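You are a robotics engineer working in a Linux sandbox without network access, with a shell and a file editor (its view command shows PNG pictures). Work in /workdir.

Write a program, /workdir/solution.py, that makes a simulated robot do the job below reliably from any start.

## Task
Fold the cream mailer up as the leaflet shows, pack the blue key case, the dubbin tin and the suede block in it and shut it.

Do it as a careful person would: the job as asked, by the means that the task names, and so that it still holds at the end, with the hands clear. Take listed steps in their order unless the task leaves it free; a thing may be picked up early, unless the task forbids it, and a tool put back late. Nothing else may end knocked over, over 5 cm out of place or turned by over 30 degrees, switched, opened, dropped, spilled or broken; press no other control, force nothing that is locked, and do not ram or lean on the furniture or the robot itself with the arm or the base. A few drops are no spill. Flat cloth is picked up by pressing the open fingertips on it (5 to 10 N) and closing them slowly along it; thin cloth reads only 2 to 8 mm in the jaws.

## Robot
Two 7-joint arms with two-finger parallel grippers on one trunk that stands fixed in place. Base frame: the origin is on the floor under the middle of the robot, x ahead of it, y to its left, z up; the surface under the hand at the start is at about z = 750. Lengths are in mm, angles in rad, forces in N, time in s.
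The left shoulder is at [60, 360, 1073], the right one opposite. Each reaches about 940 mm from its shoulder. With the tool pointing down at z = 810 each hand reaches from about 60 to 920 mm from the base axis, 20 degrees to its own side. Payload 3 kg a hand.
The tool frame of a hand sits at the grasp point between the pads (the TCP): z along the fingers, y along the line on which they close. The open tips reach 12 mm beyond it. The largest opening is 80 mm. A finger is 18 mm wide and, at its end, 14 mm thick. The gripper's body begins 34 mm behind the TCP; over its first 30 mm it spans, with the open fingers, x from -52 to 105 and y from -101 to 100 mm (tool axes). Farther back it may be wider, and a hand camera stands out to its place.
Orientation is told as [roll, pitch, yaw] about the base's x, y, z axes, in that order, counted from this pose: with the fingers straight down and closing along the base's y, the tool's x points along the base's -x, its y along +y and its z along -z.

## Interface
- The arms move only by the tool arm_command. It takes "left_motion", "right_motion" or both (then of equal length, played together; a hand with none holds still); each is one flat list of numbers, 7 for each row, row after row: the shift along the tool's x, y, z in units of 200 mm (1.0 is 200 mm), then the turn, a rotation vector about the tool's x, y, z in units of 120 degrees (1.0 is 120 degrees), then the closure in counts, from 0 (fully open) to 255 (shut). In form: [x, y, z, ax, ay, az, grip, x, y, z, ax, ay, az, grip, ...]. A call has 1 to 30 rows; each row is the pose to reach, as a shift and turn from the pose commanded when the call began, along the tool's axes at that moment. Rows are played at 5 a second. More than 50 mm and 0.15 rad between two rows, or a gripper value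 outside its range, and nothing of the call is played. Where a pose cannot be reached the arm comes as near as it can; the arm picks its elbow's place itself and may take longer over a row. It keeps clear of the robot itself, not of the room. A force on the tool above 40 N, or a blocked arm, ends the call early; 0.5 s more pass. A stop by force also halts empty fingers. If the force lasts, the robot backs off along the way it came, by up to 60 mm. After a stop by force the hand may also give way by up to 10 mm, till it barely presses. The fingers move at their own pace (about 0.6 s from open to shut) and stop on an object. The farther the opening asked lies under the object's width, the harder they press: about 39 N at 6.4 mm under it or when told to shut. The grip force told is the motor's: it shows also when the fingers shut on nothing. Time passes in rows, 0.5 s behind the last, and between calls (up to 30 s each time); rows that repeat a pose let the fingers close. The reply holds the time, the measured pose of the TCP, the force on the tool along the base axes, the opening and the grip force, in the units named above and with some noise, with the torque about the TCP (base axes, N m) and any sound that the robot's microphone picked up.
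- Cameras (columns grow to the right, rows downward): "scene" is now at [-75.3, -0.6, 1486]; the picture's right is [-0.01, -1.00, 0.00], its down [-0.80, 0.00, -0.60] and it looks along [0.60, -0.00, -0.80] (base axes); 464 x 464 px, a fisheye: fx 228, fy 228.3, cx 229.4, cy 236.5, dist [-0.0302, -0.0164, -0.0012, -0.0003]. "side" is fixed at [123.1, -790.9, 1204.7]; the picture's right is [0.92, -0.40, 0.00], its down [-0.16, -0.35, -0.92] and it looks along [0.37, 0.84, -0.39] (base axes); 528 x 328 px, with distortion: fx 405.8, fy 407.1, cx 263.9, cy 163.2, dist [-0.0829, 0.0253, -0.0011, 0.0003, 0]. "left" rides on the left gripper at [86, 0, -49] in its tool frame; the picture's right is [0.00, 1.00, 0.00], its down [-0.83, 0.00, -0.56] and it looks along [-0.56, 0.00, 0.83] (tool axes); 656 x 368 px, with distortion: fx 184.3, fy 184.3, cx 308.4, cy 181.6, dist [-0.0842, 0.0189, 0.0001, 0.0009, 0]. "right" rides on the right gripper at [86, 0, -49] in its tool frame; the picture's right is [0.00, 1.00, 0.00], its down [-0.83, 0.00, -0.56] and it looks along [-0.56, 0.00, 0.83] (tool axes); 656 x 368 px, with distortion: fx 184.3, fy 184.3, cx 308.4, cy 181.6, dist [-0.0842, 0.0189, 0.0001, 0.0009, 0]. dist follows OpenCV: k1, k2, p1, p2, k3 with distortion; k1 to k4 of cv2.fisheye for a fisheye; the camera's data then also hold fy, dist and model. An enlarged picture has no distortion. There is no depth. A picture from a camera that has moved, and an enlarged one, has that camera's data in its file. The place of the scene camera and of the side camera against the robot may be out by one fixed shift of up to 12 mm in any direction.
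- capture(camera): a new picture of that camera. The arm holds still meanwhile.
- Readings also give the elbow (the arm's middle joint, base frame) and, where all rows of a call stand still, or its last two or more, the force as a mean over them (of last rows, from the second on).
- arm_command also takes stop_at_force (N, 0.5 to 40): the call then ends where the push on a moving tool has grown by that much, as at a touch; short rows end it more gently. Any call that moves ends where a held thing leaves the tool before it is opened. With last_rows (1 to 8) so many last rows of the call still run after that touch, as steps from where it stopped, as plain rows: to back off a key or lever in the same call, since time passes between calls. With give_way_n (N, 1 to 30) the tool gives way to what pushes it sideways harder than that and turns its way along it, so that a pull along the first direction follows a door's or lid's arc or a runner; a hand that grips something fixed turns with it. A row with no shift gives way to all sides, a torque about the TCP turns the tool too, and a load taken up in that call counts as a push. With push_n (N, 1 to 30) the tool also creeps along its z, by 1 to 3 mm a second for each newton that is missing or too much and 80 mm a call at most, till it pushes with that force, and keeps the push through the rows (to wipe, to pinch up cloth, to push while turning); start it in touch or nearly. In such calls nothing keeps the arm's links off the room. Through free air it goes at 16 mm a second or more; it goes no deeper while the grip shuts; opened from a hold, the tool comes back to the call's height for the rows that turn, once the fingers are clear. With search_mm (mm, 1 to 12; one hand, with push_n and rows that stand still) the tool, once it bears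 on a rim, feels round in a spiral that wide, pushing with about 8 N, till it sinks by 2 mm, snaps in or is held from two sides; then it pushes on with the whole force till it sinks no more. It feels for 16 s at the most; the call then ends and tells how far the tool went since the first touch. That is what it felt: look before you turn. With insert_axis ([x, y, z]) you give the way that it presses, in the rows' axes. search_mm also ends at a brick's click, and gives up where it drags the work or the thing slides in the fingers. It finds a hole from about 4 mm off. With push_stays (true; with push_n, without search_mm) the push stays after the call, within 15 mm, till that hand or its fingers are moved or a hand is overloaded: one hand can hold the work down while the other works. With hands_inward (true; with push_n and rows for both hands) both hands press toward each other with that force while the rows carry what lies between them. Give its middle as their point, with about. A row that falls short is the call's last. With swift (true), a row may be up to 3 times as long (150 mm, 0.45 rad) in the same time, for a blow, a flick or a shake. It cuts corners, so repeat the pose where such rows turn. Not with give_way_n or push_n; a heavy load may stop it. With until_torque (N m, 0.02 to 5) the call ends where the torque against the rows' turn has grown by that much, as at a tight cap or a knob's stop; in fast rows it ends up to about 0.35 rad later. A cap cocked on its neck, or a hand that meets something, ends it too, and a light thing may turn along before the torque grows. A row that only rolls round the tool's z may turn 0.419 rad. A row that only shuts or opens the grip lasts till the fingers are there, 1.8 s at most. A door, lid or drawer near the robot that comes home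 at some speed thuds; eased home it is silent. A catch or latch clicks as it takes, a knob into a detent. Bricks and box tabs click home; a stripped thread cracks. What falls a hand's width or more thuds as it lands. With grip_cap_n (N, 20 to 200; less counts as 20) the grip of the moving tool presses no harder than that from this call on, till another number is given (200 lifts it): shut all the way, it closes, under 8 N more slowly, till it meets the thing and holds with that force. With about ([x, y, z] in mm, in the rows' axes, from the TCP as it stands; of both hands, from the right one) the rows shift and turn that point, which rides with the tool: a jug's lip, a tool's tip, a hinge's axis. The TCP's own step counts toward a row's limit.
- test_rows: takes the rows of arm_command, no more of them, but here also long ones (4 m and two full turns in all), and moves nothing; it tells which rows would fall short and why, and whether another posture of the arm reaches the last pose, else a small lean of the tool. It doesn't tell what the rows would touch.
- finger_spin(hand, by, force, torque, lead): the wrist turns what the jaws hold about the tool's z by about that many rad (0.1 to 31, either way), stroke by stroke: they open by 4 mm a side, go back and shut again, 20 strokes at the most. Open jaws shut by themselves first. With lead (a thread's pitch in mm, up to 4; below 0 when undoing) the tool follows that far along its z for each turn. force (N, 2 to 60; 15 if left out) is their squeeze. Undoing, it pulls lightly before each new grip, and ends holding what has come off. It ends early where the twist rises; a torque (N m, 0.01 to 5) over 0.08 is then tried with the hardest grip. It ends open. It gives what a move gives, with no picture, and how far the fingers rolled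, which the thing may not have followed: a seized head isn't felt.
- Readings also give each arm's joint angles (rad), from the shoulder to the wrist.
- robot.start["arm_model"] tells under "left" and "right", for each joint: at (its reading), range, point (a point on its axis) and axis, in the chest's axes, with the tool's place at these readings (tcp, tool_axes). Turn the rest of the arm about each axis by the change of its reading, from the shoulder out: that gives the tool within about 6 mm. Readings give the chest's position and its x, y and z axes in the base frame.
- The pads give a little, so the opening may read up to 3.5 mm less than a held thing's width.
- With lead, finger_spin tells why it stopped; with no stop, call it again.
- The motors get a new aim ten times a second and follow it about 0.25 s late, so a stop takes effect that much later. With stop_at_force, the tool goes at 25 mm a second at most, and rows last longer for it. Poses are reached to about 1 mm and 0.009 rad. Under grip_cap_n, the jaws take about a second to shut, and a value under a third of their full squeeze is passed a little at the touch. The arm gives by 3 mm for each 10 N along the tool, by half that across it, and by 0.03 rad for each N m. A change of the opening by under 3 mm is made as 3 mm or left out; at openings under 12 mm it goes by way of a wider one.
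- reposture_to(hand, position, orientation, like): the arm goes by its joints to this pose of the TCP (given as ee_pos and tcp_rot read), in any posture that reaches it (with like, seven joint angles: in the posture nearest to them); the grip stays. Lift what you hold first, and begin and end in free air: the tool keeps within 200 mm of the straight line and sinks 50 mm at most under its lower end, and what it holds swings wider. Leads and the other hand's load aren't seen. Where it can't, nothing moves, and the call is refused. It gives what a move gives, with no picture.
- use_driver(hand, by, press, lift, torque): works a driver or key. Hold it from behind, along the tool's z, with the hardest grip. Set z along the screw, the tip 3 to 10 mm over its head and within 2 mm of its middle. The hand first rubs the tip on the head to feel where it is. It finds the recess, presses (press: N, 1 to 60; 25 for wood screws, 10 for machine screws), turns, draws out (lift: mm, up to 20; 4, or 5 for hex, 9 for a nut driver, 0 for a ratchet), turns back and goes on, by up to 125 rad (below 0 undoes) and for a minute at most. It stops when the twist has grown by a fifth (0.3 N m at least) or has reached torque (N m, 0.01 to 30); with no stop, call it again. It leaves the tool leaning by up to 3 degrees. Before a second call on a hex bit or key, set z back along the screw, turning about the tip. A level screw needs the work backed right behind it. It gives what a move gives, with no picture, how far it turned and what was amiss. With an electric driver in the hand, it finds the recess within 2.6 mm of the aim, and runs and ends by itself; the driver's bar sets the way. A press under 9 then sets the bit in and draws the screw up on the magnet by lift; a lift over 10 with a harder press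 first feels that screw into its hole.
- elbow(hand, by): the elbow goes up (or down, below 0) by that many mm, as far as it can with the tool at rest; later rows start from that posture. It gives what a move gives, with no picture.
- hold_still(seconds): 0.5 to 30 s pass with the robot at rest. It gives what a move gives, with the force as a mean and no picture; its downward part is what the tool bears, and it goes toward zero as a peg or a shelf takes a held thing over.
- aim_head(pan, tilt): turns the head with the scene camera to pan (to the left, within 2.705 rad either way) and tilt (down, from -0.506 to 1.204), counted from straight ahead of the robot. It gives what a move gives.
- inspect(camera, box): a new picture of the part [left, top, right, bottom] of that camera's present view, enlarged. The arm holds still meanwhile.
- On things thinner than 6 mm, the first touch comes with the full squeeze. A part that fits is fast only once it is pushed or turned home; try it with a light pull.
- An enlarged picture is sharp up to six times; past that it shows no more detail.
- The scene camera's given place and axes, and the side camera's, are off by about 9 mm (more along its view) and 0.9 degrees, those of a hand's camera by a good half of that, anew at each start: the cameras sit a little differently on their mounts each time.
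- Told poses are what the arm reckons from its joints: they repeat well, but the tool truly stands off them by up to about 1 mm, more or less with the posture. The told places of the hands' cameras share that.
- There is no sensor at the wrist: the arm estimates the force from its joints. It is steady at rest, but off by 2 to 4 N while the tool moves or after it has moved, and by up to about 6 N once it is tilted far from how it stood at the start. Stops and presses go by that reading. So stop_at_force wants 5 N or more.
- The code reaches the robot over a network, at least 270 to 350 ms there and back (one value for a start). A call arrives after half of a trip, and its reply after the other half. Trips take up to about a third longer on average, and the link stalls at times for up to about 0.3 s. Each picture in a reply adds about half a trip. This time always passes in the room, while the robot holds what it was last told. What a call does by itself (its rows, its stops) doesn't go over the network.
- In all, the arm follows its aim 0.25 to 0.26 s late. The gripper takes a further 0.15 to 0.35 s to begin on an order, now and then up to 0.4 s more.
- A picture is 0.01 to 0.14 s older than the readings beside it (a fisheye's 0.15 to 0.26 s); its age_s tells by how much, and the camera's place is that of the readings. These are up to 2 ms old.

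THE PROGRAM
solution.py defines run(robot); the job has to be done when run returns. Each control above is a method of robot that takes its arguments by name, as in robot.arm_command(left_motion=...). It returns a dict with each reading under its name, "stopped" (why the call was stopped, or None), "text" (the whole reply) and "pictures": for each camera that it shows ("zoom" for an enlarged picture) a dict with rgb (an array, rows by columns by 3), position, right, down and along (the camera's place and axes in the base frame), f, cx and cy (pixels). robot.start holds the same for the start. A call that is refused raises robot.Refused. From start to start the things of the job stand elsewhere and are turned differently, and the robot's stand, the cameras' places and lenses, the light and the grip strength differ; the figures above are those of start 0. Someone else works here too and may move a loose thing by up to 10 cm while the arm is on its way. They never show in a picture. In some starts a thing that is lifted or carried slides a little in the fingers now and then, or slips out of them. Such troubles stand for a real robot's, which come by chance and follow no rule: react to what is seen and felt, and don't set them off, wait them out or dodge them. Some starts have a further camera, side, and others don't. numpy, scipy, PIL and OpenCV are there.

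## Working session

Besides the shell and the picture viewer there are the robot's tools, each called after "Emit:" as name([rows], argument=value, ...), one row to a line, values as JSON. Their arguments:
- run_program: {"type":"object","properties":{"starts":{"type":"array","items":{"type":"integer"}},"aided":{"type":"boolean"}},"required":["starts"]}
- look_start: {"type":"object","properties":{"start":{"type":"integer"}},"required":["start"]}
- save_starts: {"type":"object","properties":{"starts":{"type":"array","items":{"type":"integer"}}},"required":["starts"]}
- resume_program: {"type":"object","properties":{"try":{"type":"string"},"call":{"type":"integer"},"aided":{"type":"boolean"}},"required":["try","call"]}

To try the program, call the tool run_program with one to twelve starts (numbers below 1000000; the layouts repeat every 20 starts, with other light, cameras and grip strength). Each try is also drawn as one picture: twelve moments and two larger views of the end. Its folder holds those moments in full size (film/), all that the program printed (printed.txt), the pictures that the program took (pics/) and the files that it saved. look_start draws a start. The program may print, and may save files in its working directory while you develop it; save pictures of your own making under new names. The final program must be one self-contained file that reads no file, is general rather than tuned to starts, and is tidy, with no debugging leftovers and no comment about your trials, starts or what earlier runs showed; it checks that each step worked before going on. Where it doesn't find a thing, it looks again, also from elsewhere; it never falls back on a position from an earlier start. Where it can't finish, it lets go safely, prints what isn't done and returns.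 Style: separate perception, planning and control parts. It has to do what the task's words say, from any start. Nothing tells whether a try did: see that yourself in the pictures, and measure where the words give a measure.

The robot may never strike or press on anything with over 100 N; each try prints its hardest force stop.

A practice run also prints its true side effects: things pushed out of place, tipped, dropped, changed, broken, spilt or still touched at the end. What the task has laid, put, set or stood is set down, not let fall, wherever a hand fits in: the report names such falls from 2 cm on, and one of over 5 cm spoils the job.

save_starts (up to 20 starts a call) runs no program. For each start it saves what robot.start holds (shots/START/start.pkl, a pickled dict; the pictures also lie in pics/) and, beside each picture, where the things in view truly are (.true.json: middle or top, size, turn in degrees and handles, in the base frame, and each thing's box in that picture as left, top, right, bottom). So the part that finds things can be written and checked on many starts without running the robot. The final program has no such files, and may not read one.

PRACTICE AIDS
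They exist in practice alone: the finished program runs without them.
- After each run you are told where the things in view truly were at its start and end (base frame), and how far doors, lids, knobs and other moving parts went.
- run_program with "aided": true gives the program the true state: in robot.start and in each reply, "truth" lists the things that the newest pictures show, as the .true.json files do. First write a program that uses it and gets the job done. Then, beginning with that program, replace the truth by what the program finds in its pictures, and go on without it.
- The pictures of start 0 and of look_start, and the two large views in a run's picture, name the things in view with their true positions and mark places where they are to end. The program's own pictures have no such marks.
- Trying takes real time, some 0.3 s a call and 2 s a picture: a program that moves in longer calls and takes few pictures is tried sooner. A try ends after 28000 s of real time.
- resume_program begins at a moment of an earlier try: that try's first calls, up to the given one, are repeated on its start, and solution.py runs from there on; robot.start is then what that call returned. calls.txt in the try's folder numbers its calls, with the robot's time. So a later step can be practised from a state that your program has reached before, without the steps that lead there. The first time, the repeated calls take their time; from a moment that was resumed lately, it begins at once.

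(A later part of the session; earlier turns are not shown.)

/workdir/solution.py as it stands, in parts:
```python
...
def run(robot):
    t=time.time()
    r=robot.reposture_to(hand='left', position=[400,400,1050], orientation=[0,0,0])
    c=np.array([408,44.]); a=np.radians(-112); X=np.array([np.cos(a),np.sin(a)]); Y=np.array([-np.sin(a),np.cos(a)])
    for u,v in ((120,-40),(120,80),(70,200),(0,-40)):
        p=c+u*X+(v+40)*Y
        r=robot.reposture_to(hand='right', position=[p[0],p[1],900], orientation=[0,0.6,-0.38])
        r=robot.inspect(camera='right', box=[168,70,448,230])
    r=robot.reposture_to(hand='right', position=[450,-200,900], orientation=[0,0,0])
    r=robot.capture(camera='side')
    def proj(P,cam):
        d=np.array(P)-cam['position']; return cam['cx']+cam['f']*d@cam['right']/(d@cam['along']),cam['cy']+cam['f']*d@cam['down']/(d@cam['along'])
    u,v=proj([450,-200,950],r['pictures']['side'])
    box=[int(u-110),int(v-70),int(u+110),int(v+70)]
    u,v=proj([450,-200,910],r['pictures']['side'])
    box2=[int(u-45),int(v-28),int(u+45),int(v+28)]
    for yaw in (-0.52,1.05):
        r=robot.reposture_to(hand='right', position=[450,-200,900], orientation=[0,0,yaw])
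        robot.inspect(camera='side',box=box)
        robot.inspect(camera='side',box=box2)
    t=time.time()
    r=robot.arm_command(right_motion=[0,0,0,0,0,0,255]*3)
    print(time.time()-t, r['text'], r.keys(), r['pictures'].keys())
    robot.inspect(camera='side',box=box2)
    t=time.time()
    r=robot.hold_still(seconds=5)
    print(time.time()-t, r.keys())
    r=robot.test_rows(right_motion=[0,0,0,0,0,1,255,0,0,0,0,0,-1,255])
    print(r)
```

View /workdir/pics/a.png

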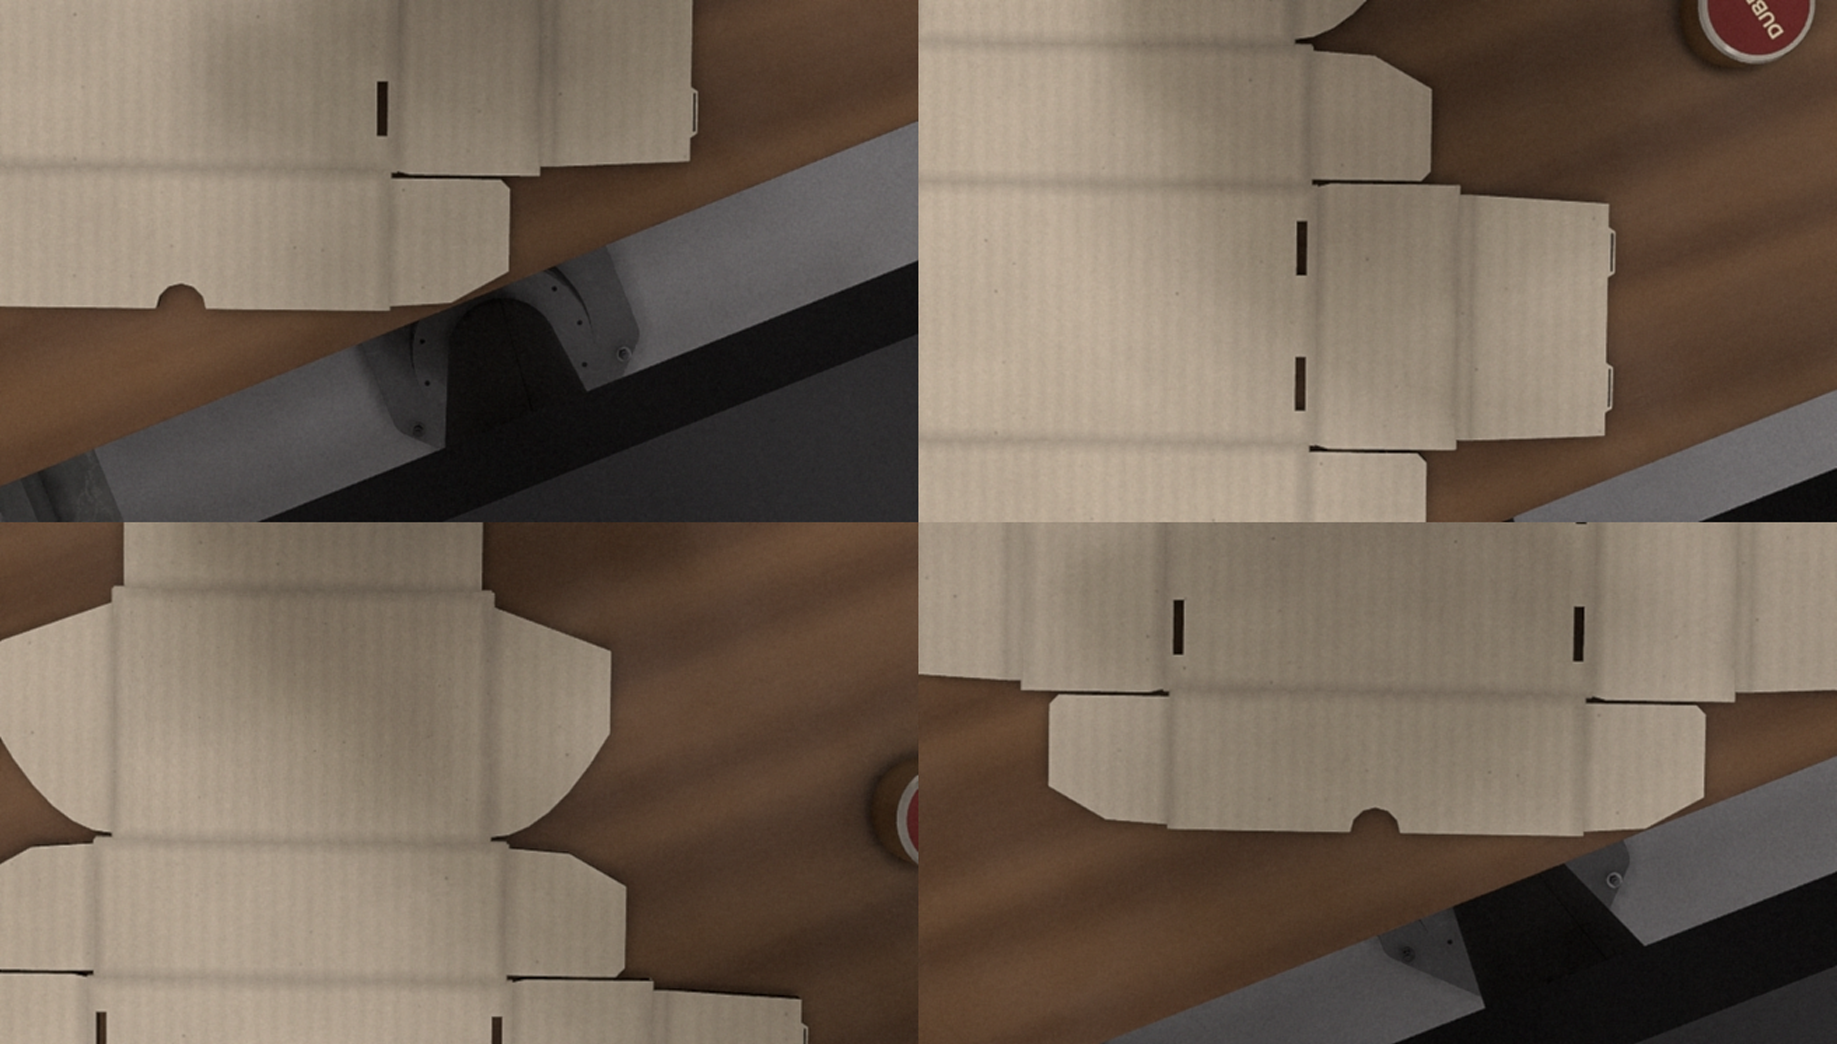

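View /workdir/pics/b.png

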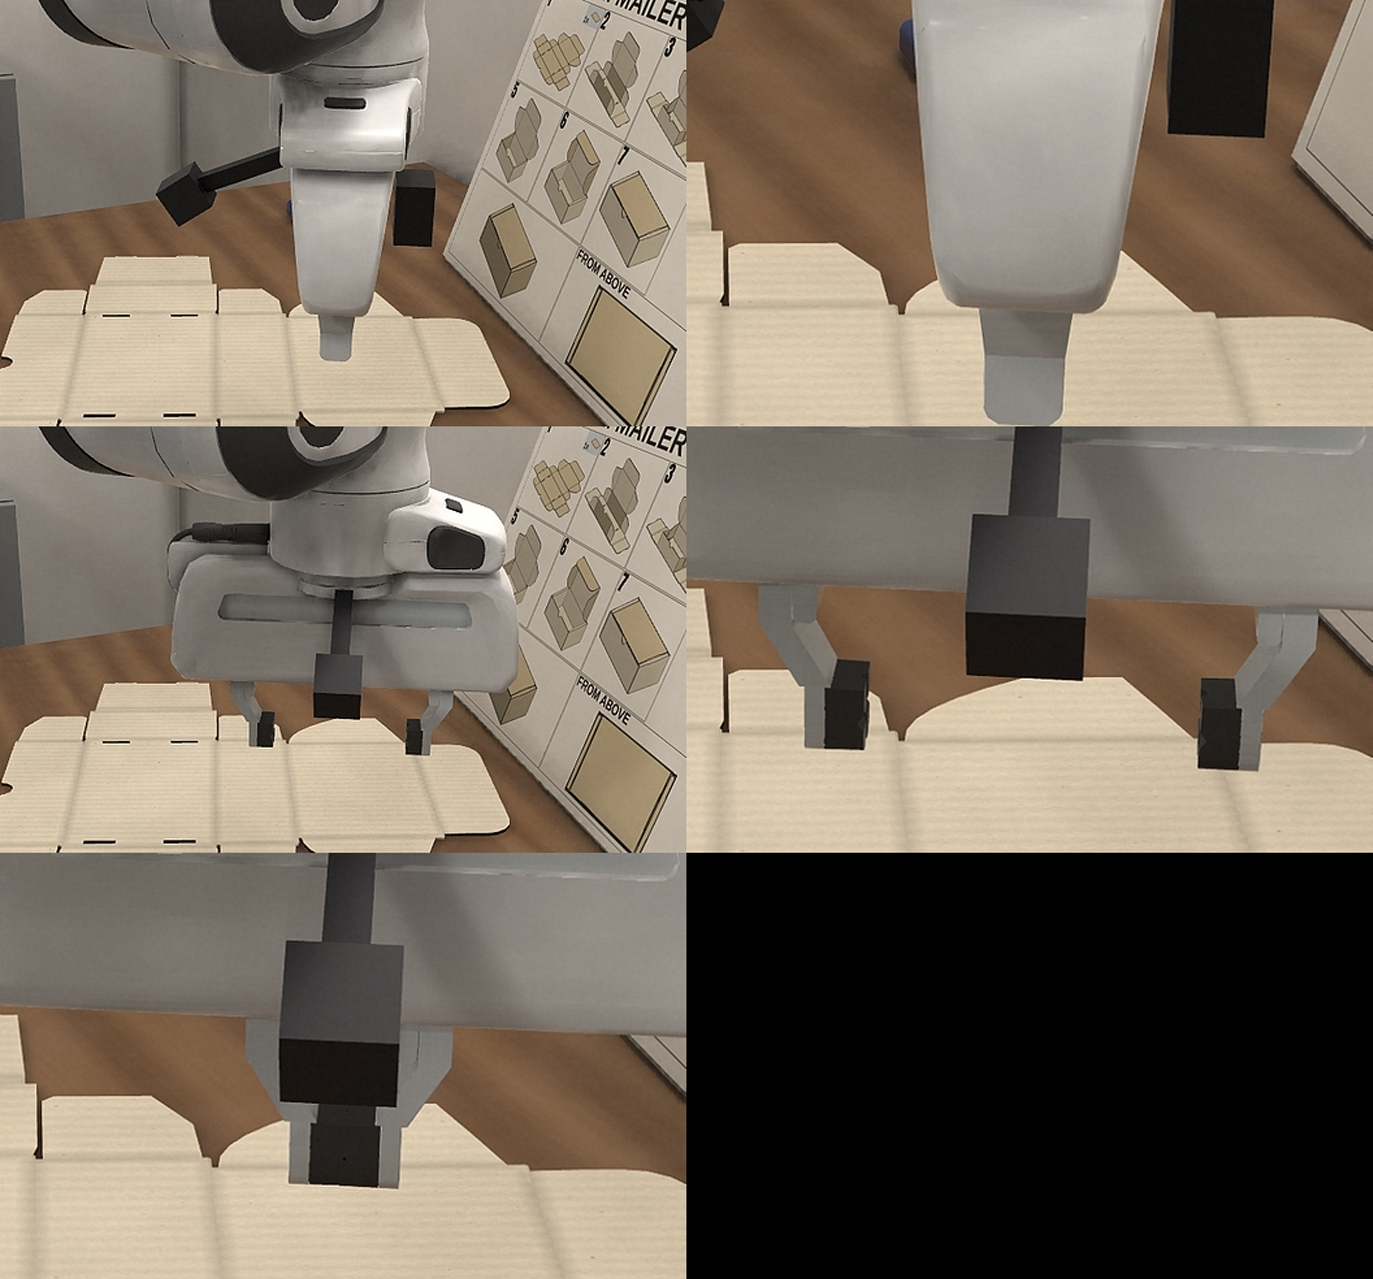

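```bash
cd /workdir; mkdir -p dev; cat > dev/rect.py <<'E'
import cv2,json,numpy as np,glob
def load(f):
    c=json.load(open(f[:-4]+'.json')); c={k:(np.array(v) if isinstance(v,list) else v) for k,v in c.items()}
    c['rgb']=cv2.imread(f)[:,:,::-1].copy(); return c
def proj(c,P):
    d=P-c['position']; x=d@c['right']; y=d@c['down']; z=d@c['along']
    fy=c.get('fy',c['f'])
    if c.get('model')=='fisheye':
        r=np.hypot(x,y); th=np.arctan2(r,z); k=c['dist']; t=th*(1+k[0]*th**2+k[1]*th**4+k[2]*th**6+k[3]*th**8)
        return np.stack([c['cx']+c['f']*t*x/r,c['cy']+fy*t*y/r],-1)
    x=x/z;y=y/z
    if 'dist' in c:
        k1,k2,p1,p2,k3=c['dist']; r2=x*x+y*y; s=1+k1*r2+k2*r2**2+k3*r2**3
        x,y=x*s+2*p1*x*y+p2*(r2+2*x*x),y*s+p1*(r2+2*y*y)+2*p2*x*y
    return np.stack([c['cx']+c['f']*x,c['cy']+fy*y],-1)
def rect(c,o,yaw,x0,x1,y0,y1,s,z=753):
    a=np.radians(yaw); X=np.array([np.cos(a),np.sin(a),0]);Y=np.array([-np.sin(a),np.cos(a),0])
    u,v=np.meshgrid(np.arange(x0,x1,1/s),np.arange(y1,y0,-1/s))
    P=np.array([o[0],o[1],z])+u[...,None]*X+v[...,None]*Y
    m=proj(c,P).astype('float32')
    return cv2.remap(c['rgb'],m[...,0],m[...,1],cv2.INTER_CUBIC)
E
python3 - <<'E'
import sys; sys.path.insert(0,'dev')
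from rect import *
fs=sorted(glob.glob('runs/004_start0/pics/*zoom.png'))
outs=[]
for f,b in ((fs[0],(-20,240,-130,0)),(fs[1],(-20,240,-10,130)),(fs[2],(-20,240,100,290))):
    s=5
    im=rect(load(f),(408.3,43.7),-112.4,*b,s)
    im=np.clip(im*1.4,0,255).astype('uint8')
    for x in range(b[0],b[1],10):
        cv2.line(im,((x-b[0])*s,0),((x-b[0])*s,2000),(0,0,255) if x%50==0 else (0,160,255),1) if x%50==0 else None
        if x%50==0: cv2.putText(im,str(x),((x-b[0])*s+2,12),0,0.45,(255,255,0))
        for y in range(b[2],b[3],10): cv2.circle(im,((x-b[0])*s,(b[3]-y)*s),1,(255,0,0),-1)
    for y in range(b[2],b[3],10):cv2.putText(im,str(y),(0,(b[3]-y)*s+4),0,0.45,(0,0,0))
    outs.append(im[:,:,::-1])
cv2.imwrite('pics/a.png',np.vstack(outs[1::-1]));cv2.imwrite('pics/b.png',outs[2])
E
```

```text
(no output)
```

View /workdir/pics/a.png

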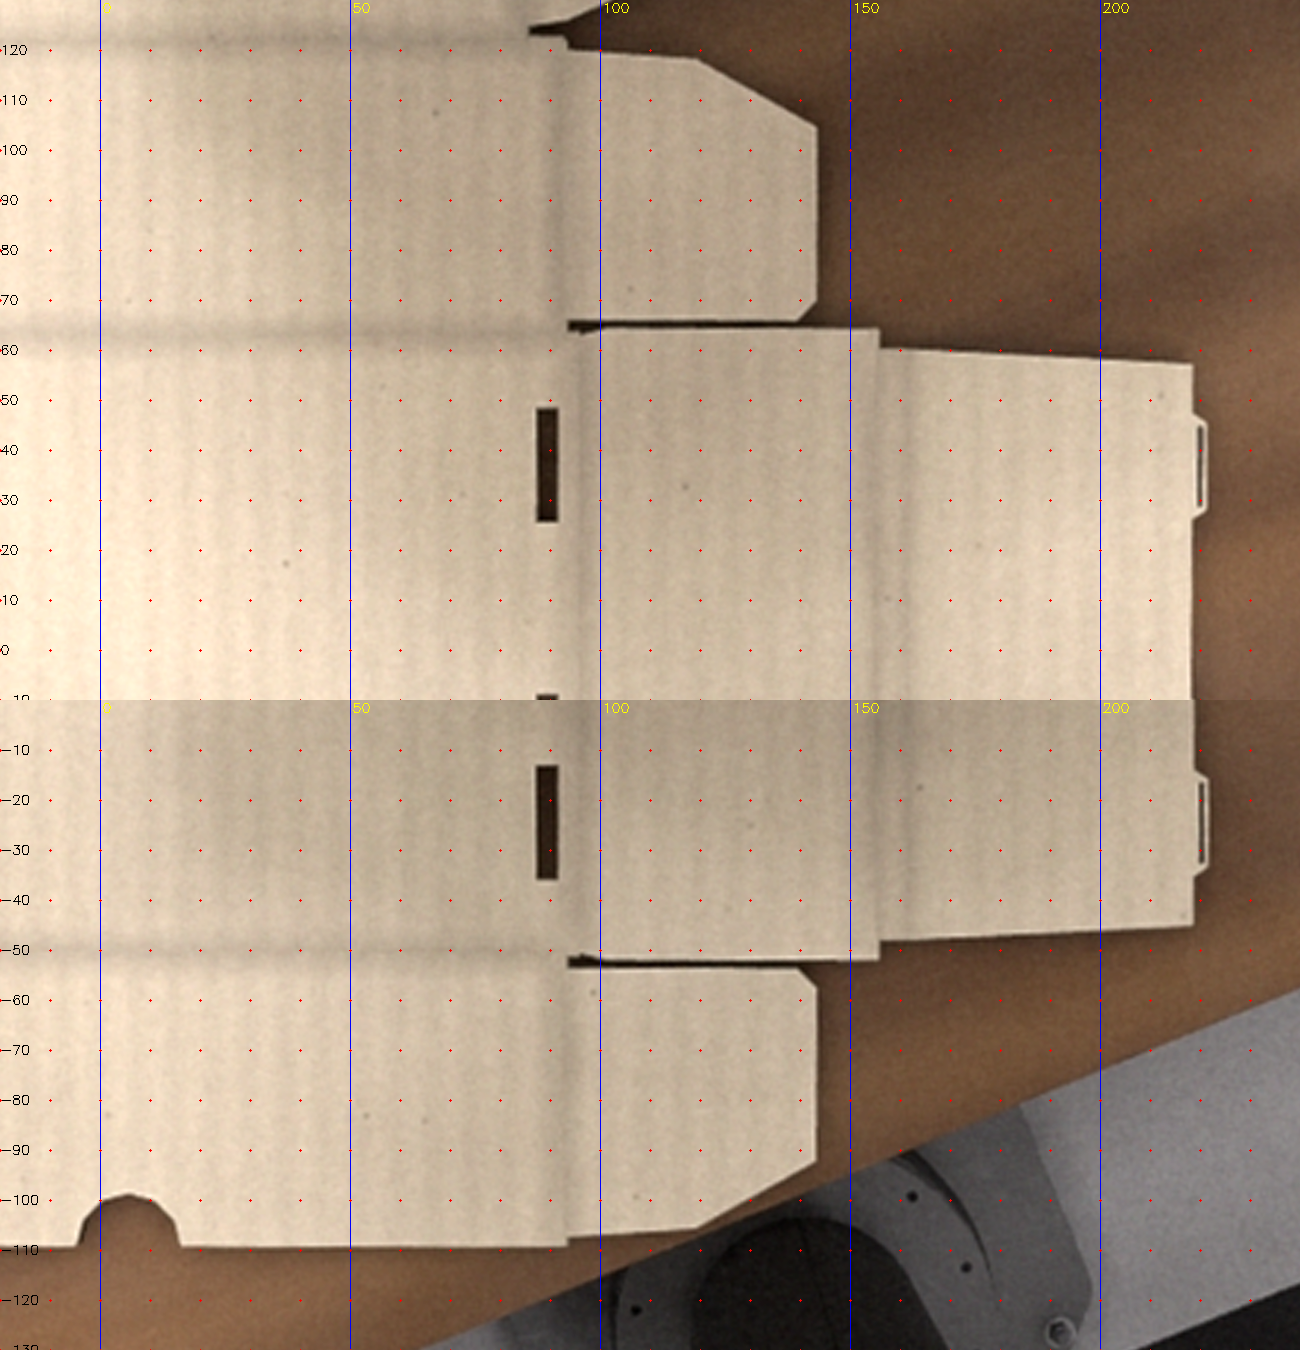

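View /workdir/pics/b.png

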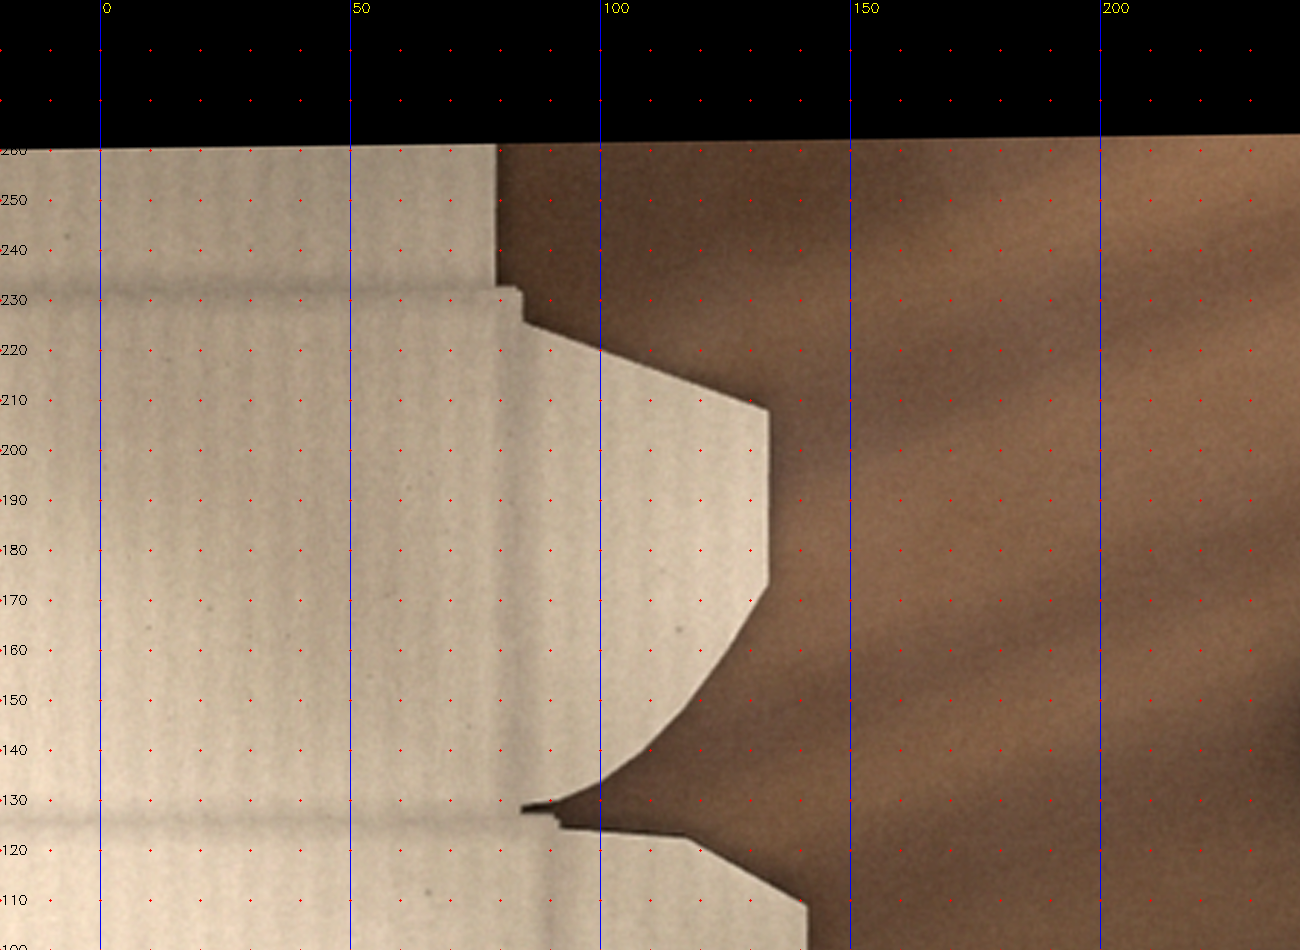

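```bash
cd /workdir; ls shots/*/pics/000_side.png | tr '\n' ' '; cat > dev/lib.py <<'E'
import numpy as np, cv2, time
from scipy.spatial.transform import Rotation as Rot
np.set_printoptions(precision=1, suppress=True, linewidth=200)
D=np.radians
R0=np.diag([-1.,1,-1])
TIP=12.0
def rx(a): return Rot.from_rotvec([D(a),0,0]).as_matrix()
def ry(a): return Rot.from_rotvec([0,D(a),0]).as_matrix()
def rz(a): return Rot.from_rotvec([0,0,D(a)]).as_matrix()
def ori(az,lean=0,side=0): return rz(az)@ry(-lean)@rx(side)@np.diag([1.,-1,-1])
def rpy2R(e): return Rot.from_euler('xyz',e).as_matrix()@R0
def R2rpy(R): return Rot.from_matrix(R@R0).as_euler('xyz')
def counts(w): return float(np.clip(255*(1-w/80),0,255))
def cproj(c,P):
    d=np.asarray(P,float)-c['position']; x=d@c['right']; y=d@c['down']; z=d@c['along']
    fy=c.get('fy',c['f'])
    if c.get('model')=='fisheye':
        r=np.hypot(x,y); th=np.arctan2(r,z); k=c['dist']; t=th*(1+k[0]*th**2+k[1]*th**4+k[2]*th**6+k[3]*th**8)
        return np.stack([c['cx']+c['f']*t*x/r,c['cy']+fy*t*y/r],-1)
    x=x/z;y=y/z
    if 'dist' in c:
        k1,k2,p1,p2,k3=c['dist']; r2=x*x+y*y; s=1+k1*r2+k2*r2**2+k3*r2**3
        x,y=x*s+2*p1*x*y+p2*(r2+2*x*x),y*s+p1*(r2+2*y*y)+2*p2*x*y
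    return np.stack([c['cx']+c['f']*x,c['cy']+fy*y],-1)
PARTS={'':(0,0),'back wall':(0,87),'front wall':(0,-86.7),'lid':(0,172.2),'tuck flap':(0,254),
 'left inner wall':(-191.1,0),'right inner wall':(191.1,0),'left outer wall':(-124.1,0),'right outer wall':(124.1,0),
 'left wall top':(-157.6,0),'right wall top':(157.6,0),'left lid wing':(-104.6,173),'right lid wing':(104.6,173),
 'left back ear':(-115,85.5),'right back ear':(115,85.5),'left front ear':(-115,-85.5),'right front ear':(115,-85.5)}
SHORT={'back wall':'B','front wall':'F','lid':'L','tuck flap':'T','left inner wall':'lI','right inner wall':'rI','left outer wall':'lO','right outer wall':'rO','left wall top':'lT','right wall top':'rT','left lid wing':'lW','right lid wing':'rW','left back ear':'lb','right back ear':'rb','left front ear':'lf','right front ear':'rf'}
class Bot:
    def __init__(s,robot):
        s.r=robot; s.last=robot.start; s.cmd={}; s.g={}; s.cams=dict(robot.start.get('pictures',{}))
        for h in ('left','right'): s.sync(h); s.g[h]=s.last[h+'_grip_width']
        s.o=np.array([0,0,750.]); s.M=np.eye(3); s.th={}
        s.note(s.last)
    def note(s,r):
        s.last=r
        s.fresh={t['name'].replace('cream mailer','').strip():t for t in r.get('truth',[])}
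        s.th.update(s.fresh)
        return r
    def sync(s,h): s.cmd[h]=(np.array(s.last[h+'_ee_pos'],float),rpy2R(s.last[h+'_tcp_rot']))
    def frame_flat(s):
        A=np.array([PARTS[n] for n in s.fresh if n in PARTS]);B=np.array([s.fresh[n]['centre'][:2] for n in s.fresh if n in PARTS])
        a=A-A.mean(0);b=B-B.mean(0); y=np.degrees(np.arctan2((a[:,0]*b[:,1]-a[:,1]*b[:,0]).sum(),(a*b).sum()))
        s.M=rz(y); s.o=np.r_[B.mean(0)-s.M[:2,:2]@A.mean(0),750]; s.yaw=y
        print('frame',s.o,round(y,2))
    def frame(s):
        PV={'back wall':(0,56.5),'front wall':(0,-56.5),'left outer wall':(-93.2,0),'right outer wall':(93.2,0)}
        m=s.fresh['']; A=[(0,0)]+[PV[n] for n in PV if n in s.fresh]; B=[m['centre'][:2]]+[s.fresh[n]['pivot'][:2] for n in PV if n in s.fresh]
        A=np.array(A,float);B=np.array(B,float);a=A-A.mean(0);b=B-B.mean(0)
        y=m['yaw']
        if len(A)>3:
            y2=np.degrees(np.arctan2((a[:,0]*b[:,1]-a[:,1]*b[:,0]).sum(),(a*b).sum())); y+=np.clip((y2-y+180)%360-180,-.5,.5)*.6
        s.M=rz(y); s.o=np.r_[B.mean(0)-s.M[:2,:2]@A.mean(0),750]; s.yaw=y
        print('frame',s.o,round(y,2))
    def P(s,p,R,off=(0,0,TIP)):
        "pose whose tool point off stands at p (mailer frame)"
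        Rw=s.M@R; return (s.o+s.M@np.array(p,float)-Rw@np.array(off,float),Rw)
    def tip(s,h):
        R=rpy2R(s.last[h+'_tcp_rot']); return s.M.T@(np.array(s.last[h+'_ee_pos'])+R[:,2]*TIP-s.o)
    def go(s,h,pose,like=None):
        kw={} if like is None else dict(like=like)
        s.note(s.r.reposture_to(hand=h,position=[float(v) for v in pose[0]],orientation=[float(v) for v in R2rpy(pose[1])],**kw)); s.sync(h)
    def path(s,h,wps,v,w):
        rows=[];p0,Ra=s.cmd[h];g=s.g[h]
        for wp in wps:
            if isinstance(wp,(int,float)): g=wp; rows.append((p0,Ra,g)); continue
            p1,Rb=wp[:2]
            if len(wp)>2: g=wp[2]
            rv=Rot.from_matrix(Ra.T@Rb).as_rotvec()
            n=max(1,int(np.ceil(max(np.linalg.norm(p1-p0)/(v/5),np.linalg.norm(rv)/(w/5))-1e-6)))
            for i in range(1,n+1): rows.append((p0+(p1-p0)*i/n,Ra@Rot.from_rotvec(rv*i/n).as_matrix(),g))
            p0,Ra=p1,Rb
        return rows
    def move(s,left=None,right=None,v=200,w=0.7,**kw):
        rows={h:s.path(h,x,v,w) for h,x in (('left',left),('right',right)) if x}
        n=max(map(len,rows.values()))
        for h in rows: rows[h]+=[rows[h][-1]]*(n-len(rows[h]))
        for i in range(0,n,30):
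            a={}
            for h in rows:
                p0,Ra=s.cmd[h]; a[h+'_motion']=[float(x) for p,R,g in rows[h][i:i+30] for x in (*(Ra.T@(p-p0)/200),*(Rot.from_matrix(Ra.T@R).as_rotvec()/D(120)),counts(g))]
            r=s.note(s.r.arm_command(**a,**kw))
            for h in rows:
                p,R,g=rows[h][i:i+30][-1]; s.cmd[h]=(p,R); s.g[h]=g
                e=np.linalg.norm(p-r[h+'_ee_pos'])
                if r['stopped'] or 'push_n' in kw or e>7:
                    if not (kw.get('stop_at_force') or 'push_n' in kw): print('  !!',h,'err %.1f'%e,r['stopped'],[l for l in r['text'].split('\n') if not l.startswith(('left_','right_','chest','head','time'))and 'allow a turn' not in l])
                    s.sync(h)
            if r['stopped']: return r
        return r
    def F(s,h): return s.M.T@np.array(s.last[h+'_contact_force'])
    def show(s,tag=''):
        f=s.fresh; m=f.get('')
        ms='' if not m else '%s y%d t%s'%(s.M.T@(np.array(m['centre'])-s.o),m['yaw'],m['tilt'])
        ex=[l for l in s.last['text'].split('\n') if 'sound' in l or 'hear' in l or 'click' in l]
        print('%5.1f %-10s'%(s.last.get('time_s',0),tag),ms,' '.join('%s=%d'%(SHORT[n],f[n]['now']) for n in SHORT if n in f and abs(f[n]['now'])>0.6),'| L',s.tip('left'),s.F('left'),'R',s.tip('right'),s.F('right'),*ex)
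    def snap(s,cam='side',at=(0,0,30),r=200,tag=''):
        if cam not in s.cams: s.cams[cam]=s.r.capture(camera=cam)['pictures'][cam]
        c=s.cams[cam]; P=s.o+s.M@np.array(at,float); u,v=cproj(c,P); H,W=c['rgb'].shape[:2]
        k=c['f']*r/np.linalg.norm(P-c['position']); kv=k*H/W
        last=s.last
        s.note(s.r.inspect(camera=cam,box=[int(max(0,u-k)),int(max(0,v-kv)),int(min(W,u+k)),int(min(H,v+kv))]))
        if 'left_ee_pos' not in s.last: s.last=last
        s.show(tag)
def both(**k): return k
E
cat > mk.sh <<'E'
#!/bin/bash
cat dev/lib.py "$@" > solution.py
E
chmod +x mk.sh
cat > sheet.py <<'E'
import cv2,glob,sys,numpy as np,os
# usage: sheet.py [run dir or -] [cols] [scale] [from] [to] [step]
a=sys.argv[1:]+[None]*6
d=a[0] if a[0] and a[0]!='-' else sorted(glob.glob('runs/*/'))[-1]
if not os.path.isdir(d): d=sorted(glob.glob('runs/'+d+'*/'))[-1]
cols=int(a[1] or 3); sc=float(a[2] or 1)
fs=[f for f in sorted(glob.glob(d+'/pics/*.png'),key=lambda f:int(os.path.basename(f).split('_')[0])) if not os.path.basename(f).startswith('000')]
fs=fs[int(a[3] or 0):int(a[4]) if a[4] else None:int(a[5] or 1)]
W=int(528*sc);H=int(328*sc);ims=[]
for f in fs:
    i=cv2.imread(f); k=min(W/i.shape[1],H/i.shape[0]); i=cv2.resize(i,None,fx=k,fy=k,interpolation=cv2.INTER_AREA)[:H,:W]
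    i=cv2.copyMakeBorder(i,0,H-i.shape[0],0,W-i.shape[1],0); cv2.putText(i,os.path.basename(f)[:-4],(3,14),0,0.5,(0,255,0),1); ims.append(i)
while len(ims)%cols: ims.append(ims[0]*0)
cv2.imwrite('pics/sheet.png',np.vstack([np.hstack(ims[i:i+cols]) for i in range(0,len(ims),cols)]))
print(d,len(fs))
E
cat > dev/e1.py <<'E'
def run(robot):
    b=Bot(robot); b.snap(r=330); b.frame_flat()
    RL=ori(0,30); RR=ori(0,0)
    b.move(left=[b.P((-30,-30,120),RL)+(0,)],right=[b.P((250,-82,120),RR)+(0,)])
    b.move(left=[b.P((20,-80,15),RL)],right=[b.P((156,-85,10),RR)])
    b.show('above')
    b.move(right=[b.P((156,-85,-10),RR)],v=10,stop_at_force=5); b.show('touch'); print(b.last['stopped'])
    b.move(right=[b.P((156,-85,b.tip('right')[2]+2),RR)]); b.show('up')
    b.move(left=[b.P((20,-80,-10),RL,(-9,0,12))],v=10,stop_at_force=8); b.show('hold'); print(b.last['stopped'])
    b.snap(at=(100,-80,20),r=120,tag='ready')
    z=b.tip('right')[2]
    for x in (150,149,148,147):
        b.move(right=[b.P((x,-85,z),RR)]); b.show('in %d'%x)
    for dz in (2,4,7,10,15,20):
        x=90+np.sqrt(48**2-dz**2)+9
        b.move(right=[b.P((x,-85,z+dz),RR)]); b.show('lift %d'%dz)
    b.snap(at=(100,-80,20),r=120,tag='lifted')
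E
./mk.sh dev/e1.py
```

```text
shots/0/pics/000_side.png shots/1/pics/000_side.png shots/10/pics/000_side.png shots/11/pics/000_side.png shots/12/pics/000_side.png shots/13/pics/000_side.png shots/14/pics/000_side.png shots/15/pics/000_side.png shots/16/pics/000_side.png shots/17/pics/000_side.png shots/18/pics/000_side.png shots/19/pics/000_side.png shots/2/pics/000_side.png shots/3/pics/000_side.png shots/4/pics/000_side.png shots/5/pics/000_side.png shots/6/pics/000_side.png shots/7/pics/000_side.png shots/8/pics/000_side.png shots/9/pics/000_side.png 
```

Emit:
run_program(starts=[17], aided=true)

```text
start 17: the program ran to its end; ended at 25 s after 18 calls; force stops 0; side effects: mailer front is still touched; picture: runs/005_start17/film.png
truly, at the start (base frame, mm): cream mailer middle [403.0, 3.0, 751.0], turned -91.0 degrees; blue key case middle [623.0, 300.0, 758.0], turned -105.0 degrees; cream mailer inside top [407.0, 3.0, 753.0], turned -91.0 degrees; dubbin tin middle [423.0, -266.0, 758.0], turned 6.0 degrees; suede block middle [618.0, -174.0, 758.0], turned -155.0 degrees; cream mailer left back ear middle [490.0, 117.0, 751.0], turned to 0.0 degrees (shut 90.0, open 0.0); cream mailer left inner wall middle [405.0, 194.0, 751.0], turned to 0.0 degrees (shut 90.0, open 0.0); cream mailer left wall top middle [404.0, 161.0, 751.0], turned to 0.0 degrees (shut 90.0, open 0.0); cream mailer left outer wall middle [404.0, 127.0, 751.0], turned to -0.0 degrees (shut 90.0, open 0.0); cream mailer left lid wing middle [577.0, 105.0, 751.0], turned to 0.0 degrees (shut 90.0, open 0.0); cream mailer back wall middle [490.0, 2.0, 751.0], turned to -0.0 degrees (shut 90.0, open 0.0); cream mailer left front ear middle [318.0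, 118.0, 751.0], turned to -0.0 degrees (shut 90.0, open 0.0); cream mailer lid middle [575.0, 1.0, 751.0], turned to -0.0 degrees (shut 90.0, open 0.0); cream mailer tuck flap middle [657.0, 0.0, 751.0], turned to -0.0 degrees (shut 90.0, open 0.0); leaflet middle [775.0, -69.0, 895.0], turned -100.0 degrees; cream mailer front wall middle [316.0, 4.0, 751.0], turned to 0.0 degrees (shut 90.0, open 0.0)
truly, at the end (base frame, mm): cream mailer middle [403.0, 3.0, 751.0], turned -91.0 degrees; blue key case middle [623.0, 300.0, 758.0], turned -105.0 degrees; cream mailer inside top [407.0, 3.0, 753.0], turned -91.0 degrees; dubbin tin middle [423.0, -266.0, 758.0], turned 6.0 degrees; suede block middle [618.0, -174.0, 758.0], turned -155.0 degrees; cream mailer front wall middle [316.0, 4.0, 751.0], turned to 0.0 degrees (shut 90.0, open 0.0); cream mailer right front ear middle [316.0, -111.0, 752.0], turned to 0.0 degrees (shut 90.0, open 0.0); cream mailer right wall top middle [401.0, -155.0, 752.0], turned to -0.0 degrees (shut 90.0, open 0.0); cream mailer right outer wall middle [402.0, -121.0, 752.0], turned to 0.0 degrees (shut 90.0, open 0.0); cream mailer right inner wall middle [401.0, -188.0, 752.0], turned to -0.0 degrees (shut 90.0, open 0.0); cream mailer left front ear middle [318.0, 119.0, 752.0], turned to 0.0 degrees (shut 90.0, open 0.0); cream mailer left outer wall middle [404.0, 127.0, 752.0], turned to 0.0 degrees (shut 90.0, open 0.0); cream mailer back wall middle [490.0, 2.0, 751.0], turned to -0.0 degrees (shut 90.0, open 0.0); cream mailer right back ear middle [487.0, -113.0, 752.0], turned to 0.0 degrees (shut 90.0, open 0.0); cream mailer left wall top middle [405.0, 161.0, 752.0], turned to -0.0 degrees (shut 90.0, open 0.0); cream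 mailer left back ear middle [490.0, 117.0, 752.0], turned to 0.0 degrees (shut 90.0, open 0.0)
truly, parts that move: cream mailer left back ear turns from 90 (shut) to 0 (open) degrees: 0 at the start, 0 to 0 on the way, 0 at the end; cream mailer left inner wall turns from 90 (shut) to 0 (open) degrees: 0 at the start, 0 to 0 on the way, 0 at the end; cream mailer left wall top turns from 90 (shut) to 0 (open) degrees: 0 at the start, 0 to 0 on the way, -0 at the end; cream mailer left outer wall turns from 90 (shut) to 0 (open) degrees: -0 at the start, -0 to -0 on the way, 0 at the end; cream mailer left lid wing turns from 90 (shut) to 0 (open) degrees: 0 at the start, 0 to 0 on the way, 0 at the end; cream mailer back wall turns from 90 (shut) to 0 (open) degrees: -0 at the start, -0 to -0 on the way, -0 at the end; cream mailer left front ear turns from 90 (shut) to 0 (open) degrees: -0 at the start, -0 to -0 on the way, 0 at the end; cream mailer lid turns from 90 (shut) to 0 (open) degrees: -0 at the start, -0 to -0 on the way, -0 at the end
  0.0            [403.   3.   1.] y-91 t0  | L [499.  184.4 241.7] [0. 0. 0.] R [ 614.5 -319.   282. ] [0. 0. 0.]
frame [402.8   2.8 750. ] -90.61
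  6.8 above      [-0.2  0.2  1. ] y-91 t0  | L [ 19.8 -79.3  15.7] [-0.4 -0.4  0. ] R [156.3 -84.9  10. ] [1.4 0.7 1.3]
  8.8 touch      [-0.2  0.2  1. ] y-91 t0  | L [ 19.6 -79.4  15.8] [ 0.  -0.2 -0.2] R [156.4 -85.1   1.2] [0.1 1.1 1.3]
None
  9.9 up         [-0.2  0.2  1. ] y-91 t0  | L [ 19.6 -79.3  15.8] [ 0.  -0.2 -0.1] R [156.1 -85.2   3.3] [0.1 0.4 1.5]
 12.9 hold       [0.8 0.2 2. ] y-91 t0  | L [ 23.6 -79.5   7.6] [-1.2  0.5 -0.8] R [156.2 -85.3   3.2] [-0.4  1.2  0.8]
stopped in row 7 (left hand): the force on the tool changed by as much as was asked; the commanded pose now lies on the row's line, as far along as the tool got
 12.9 ready      [0.8 0.2 2. ] y-91 t0  | L [ 23.6 -79.5   7.6] [-1.2  0.5 -0.8] R [156.2 -85.3   3.2] [-0.4  1.2  0.8]
 14.5 in 150     [-0.2  0.2  2. ] y-91 t0  | L [ 23.4 -79.4   7.7] [-1.3  0.7 -1.3] R [150.2 -85.8   3.5] [0.4 1.7 1.6]
 15.5 in 149     [-0.2  0.2  2. ] y-91 t0  | L [ 23.5 -79.4   7.7] [-1.1  0.8 -1.3] R [149.  -84.5   3.2] [0.5 2.2 0. ]
 16.6 in 148     [-0.2  0.2  2. ] y-91 t0  | L [ 23.4 -79.4   7.7] [-1.2  0.9 -1.5] R [148.1 -85.1   3.3] [-0.5  2.7  0.2]
 17.6 in 147     [-0.2  0.2  1. ] y-91 t0  | L [ 23.4 -79.4   7.7] [-1.3  0.9 -1.4] R [147.  -85.6   3.2] [0.2 2.3 0. ]
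 18.6 lift 2     [-0.2  0.2  1. ] y-91 t0  | L [ 23.5 -79.4   7.7] [-1.4  1.  -1.4] R [147.2 -85.6   5.4] [ 0.2  2.2 -0.3]
 19.7 lift 4     [-0.2  0.2  1. ] y-91 t0  | L [ 23.4 -79.5   7.7] [-1.2  0.9 -1.5] R [147.2 -85.7   7.2] [-0.   1.3 -0.7]
 20.7 lift 7     [-0.2  0.2  1. ] y-91 t0  | L [ 23.3 -79.4   7.7] [-1.3  0.8 -1.6] R [147.3 -85.6  10.3] [ 0.2  1.4 -0.5]
 21.8 lift 10    [-0.2  0.2  2. ] y-91 t0  | L [ 23.5 -79.4   7.7] [-1.   0.7 -1.3] R [146.2 -85.2  12.9] [-0.   1.7 -0.3]
 22.8 lift 15    [-0.2  0.2  2. ] y-91 t0  | L [ 23.4 -79.3   7.7] [-1.4  0.9 -1.4] R [144.6 -85.6  17.6] [ 0.7  1.3 -0.2]
 23.9 lift 20    [-0.2  0.2  1. ] y-91 t0  | L [ 23.5 -79.5   7.7] [-1.4  0.9 -1.3] R [143.5 -85.1  22.9] [ 0.9  0.  -0.1]
 23.9 lifted     [-0.2  0.2  1. ] y-91 t0  | L [ 23.5 -79.5   7.7] [-1.4  0.9 -1.3] R [143.5 -85.1  22.9] [ 0.9  0.  -0.1]
```

```bash
cd /workdir; python3 sheet.py
```

```text
runs/005_start17/ 3
```

View /workdir/pics/sheet.png

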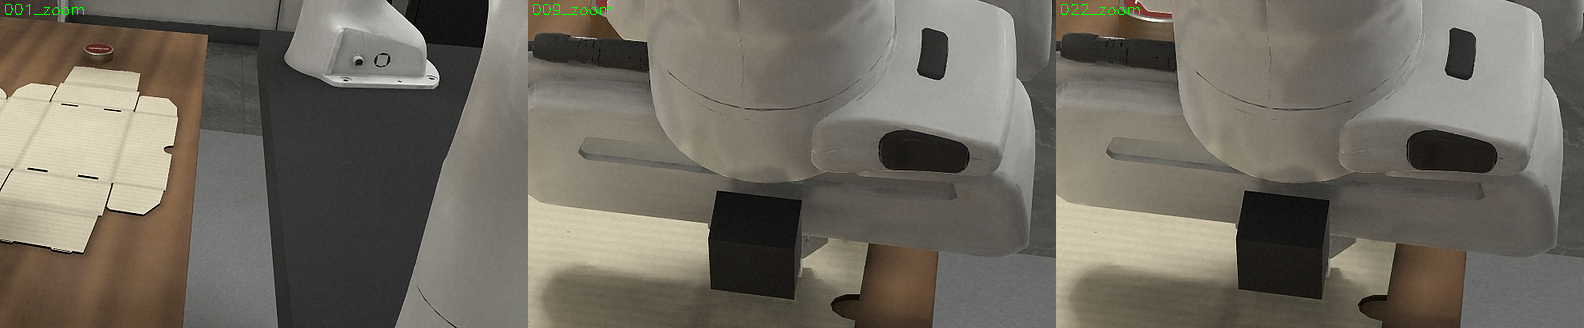

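```bash
cd /workdir; cat > dev/e1.py <<'E'
def run(robot):
    b=Bot(robot); b.snap('scene',r=330); b.frame_flat()
    RL=ori(0,30); RR=ori(0,0)
    b.move(left=[b.P((-30,-30,120),RL)+(0,)],right=[b.P((250,-82,120),RR)+(0,)])
    b.move(left=[b.P((20,-80,8),RL,(-9,0,12))],right=[b.P((156,-85,5),RR)])
    b.show('above')
    for z in (3,2,1,0,-1,-2):
        b.move(left=[b.P((20,-80,z+3),RL,(-9,0,12))],right=[b.P((156,-85,z),RR)]); b.show('z %d'%z)
    z=0.8
    b.move(right=[b.P((156,-85,z),RR)]); b.show('up')
    b.snap('scene',at=(100,-80,20),r=100,tag='ready')
    for x in (150,149,148,147):
        b.move(right=[b.P((x,-85,z),RR)]); b.show('in %d'%x)
    for dz in (2,4,7,10,15,20):
        x=90+np.sqrt(48**2-dz**2)+9
        b.move(right=[b.P((x,-85,z+dz),RR)]); b.show('lift %d'%dz)
    b.snap('scene',at=(100,-80,20),r=100,tag='lifted')
E
./mk.sh dev/e1.py
```

```text
(no output)
```

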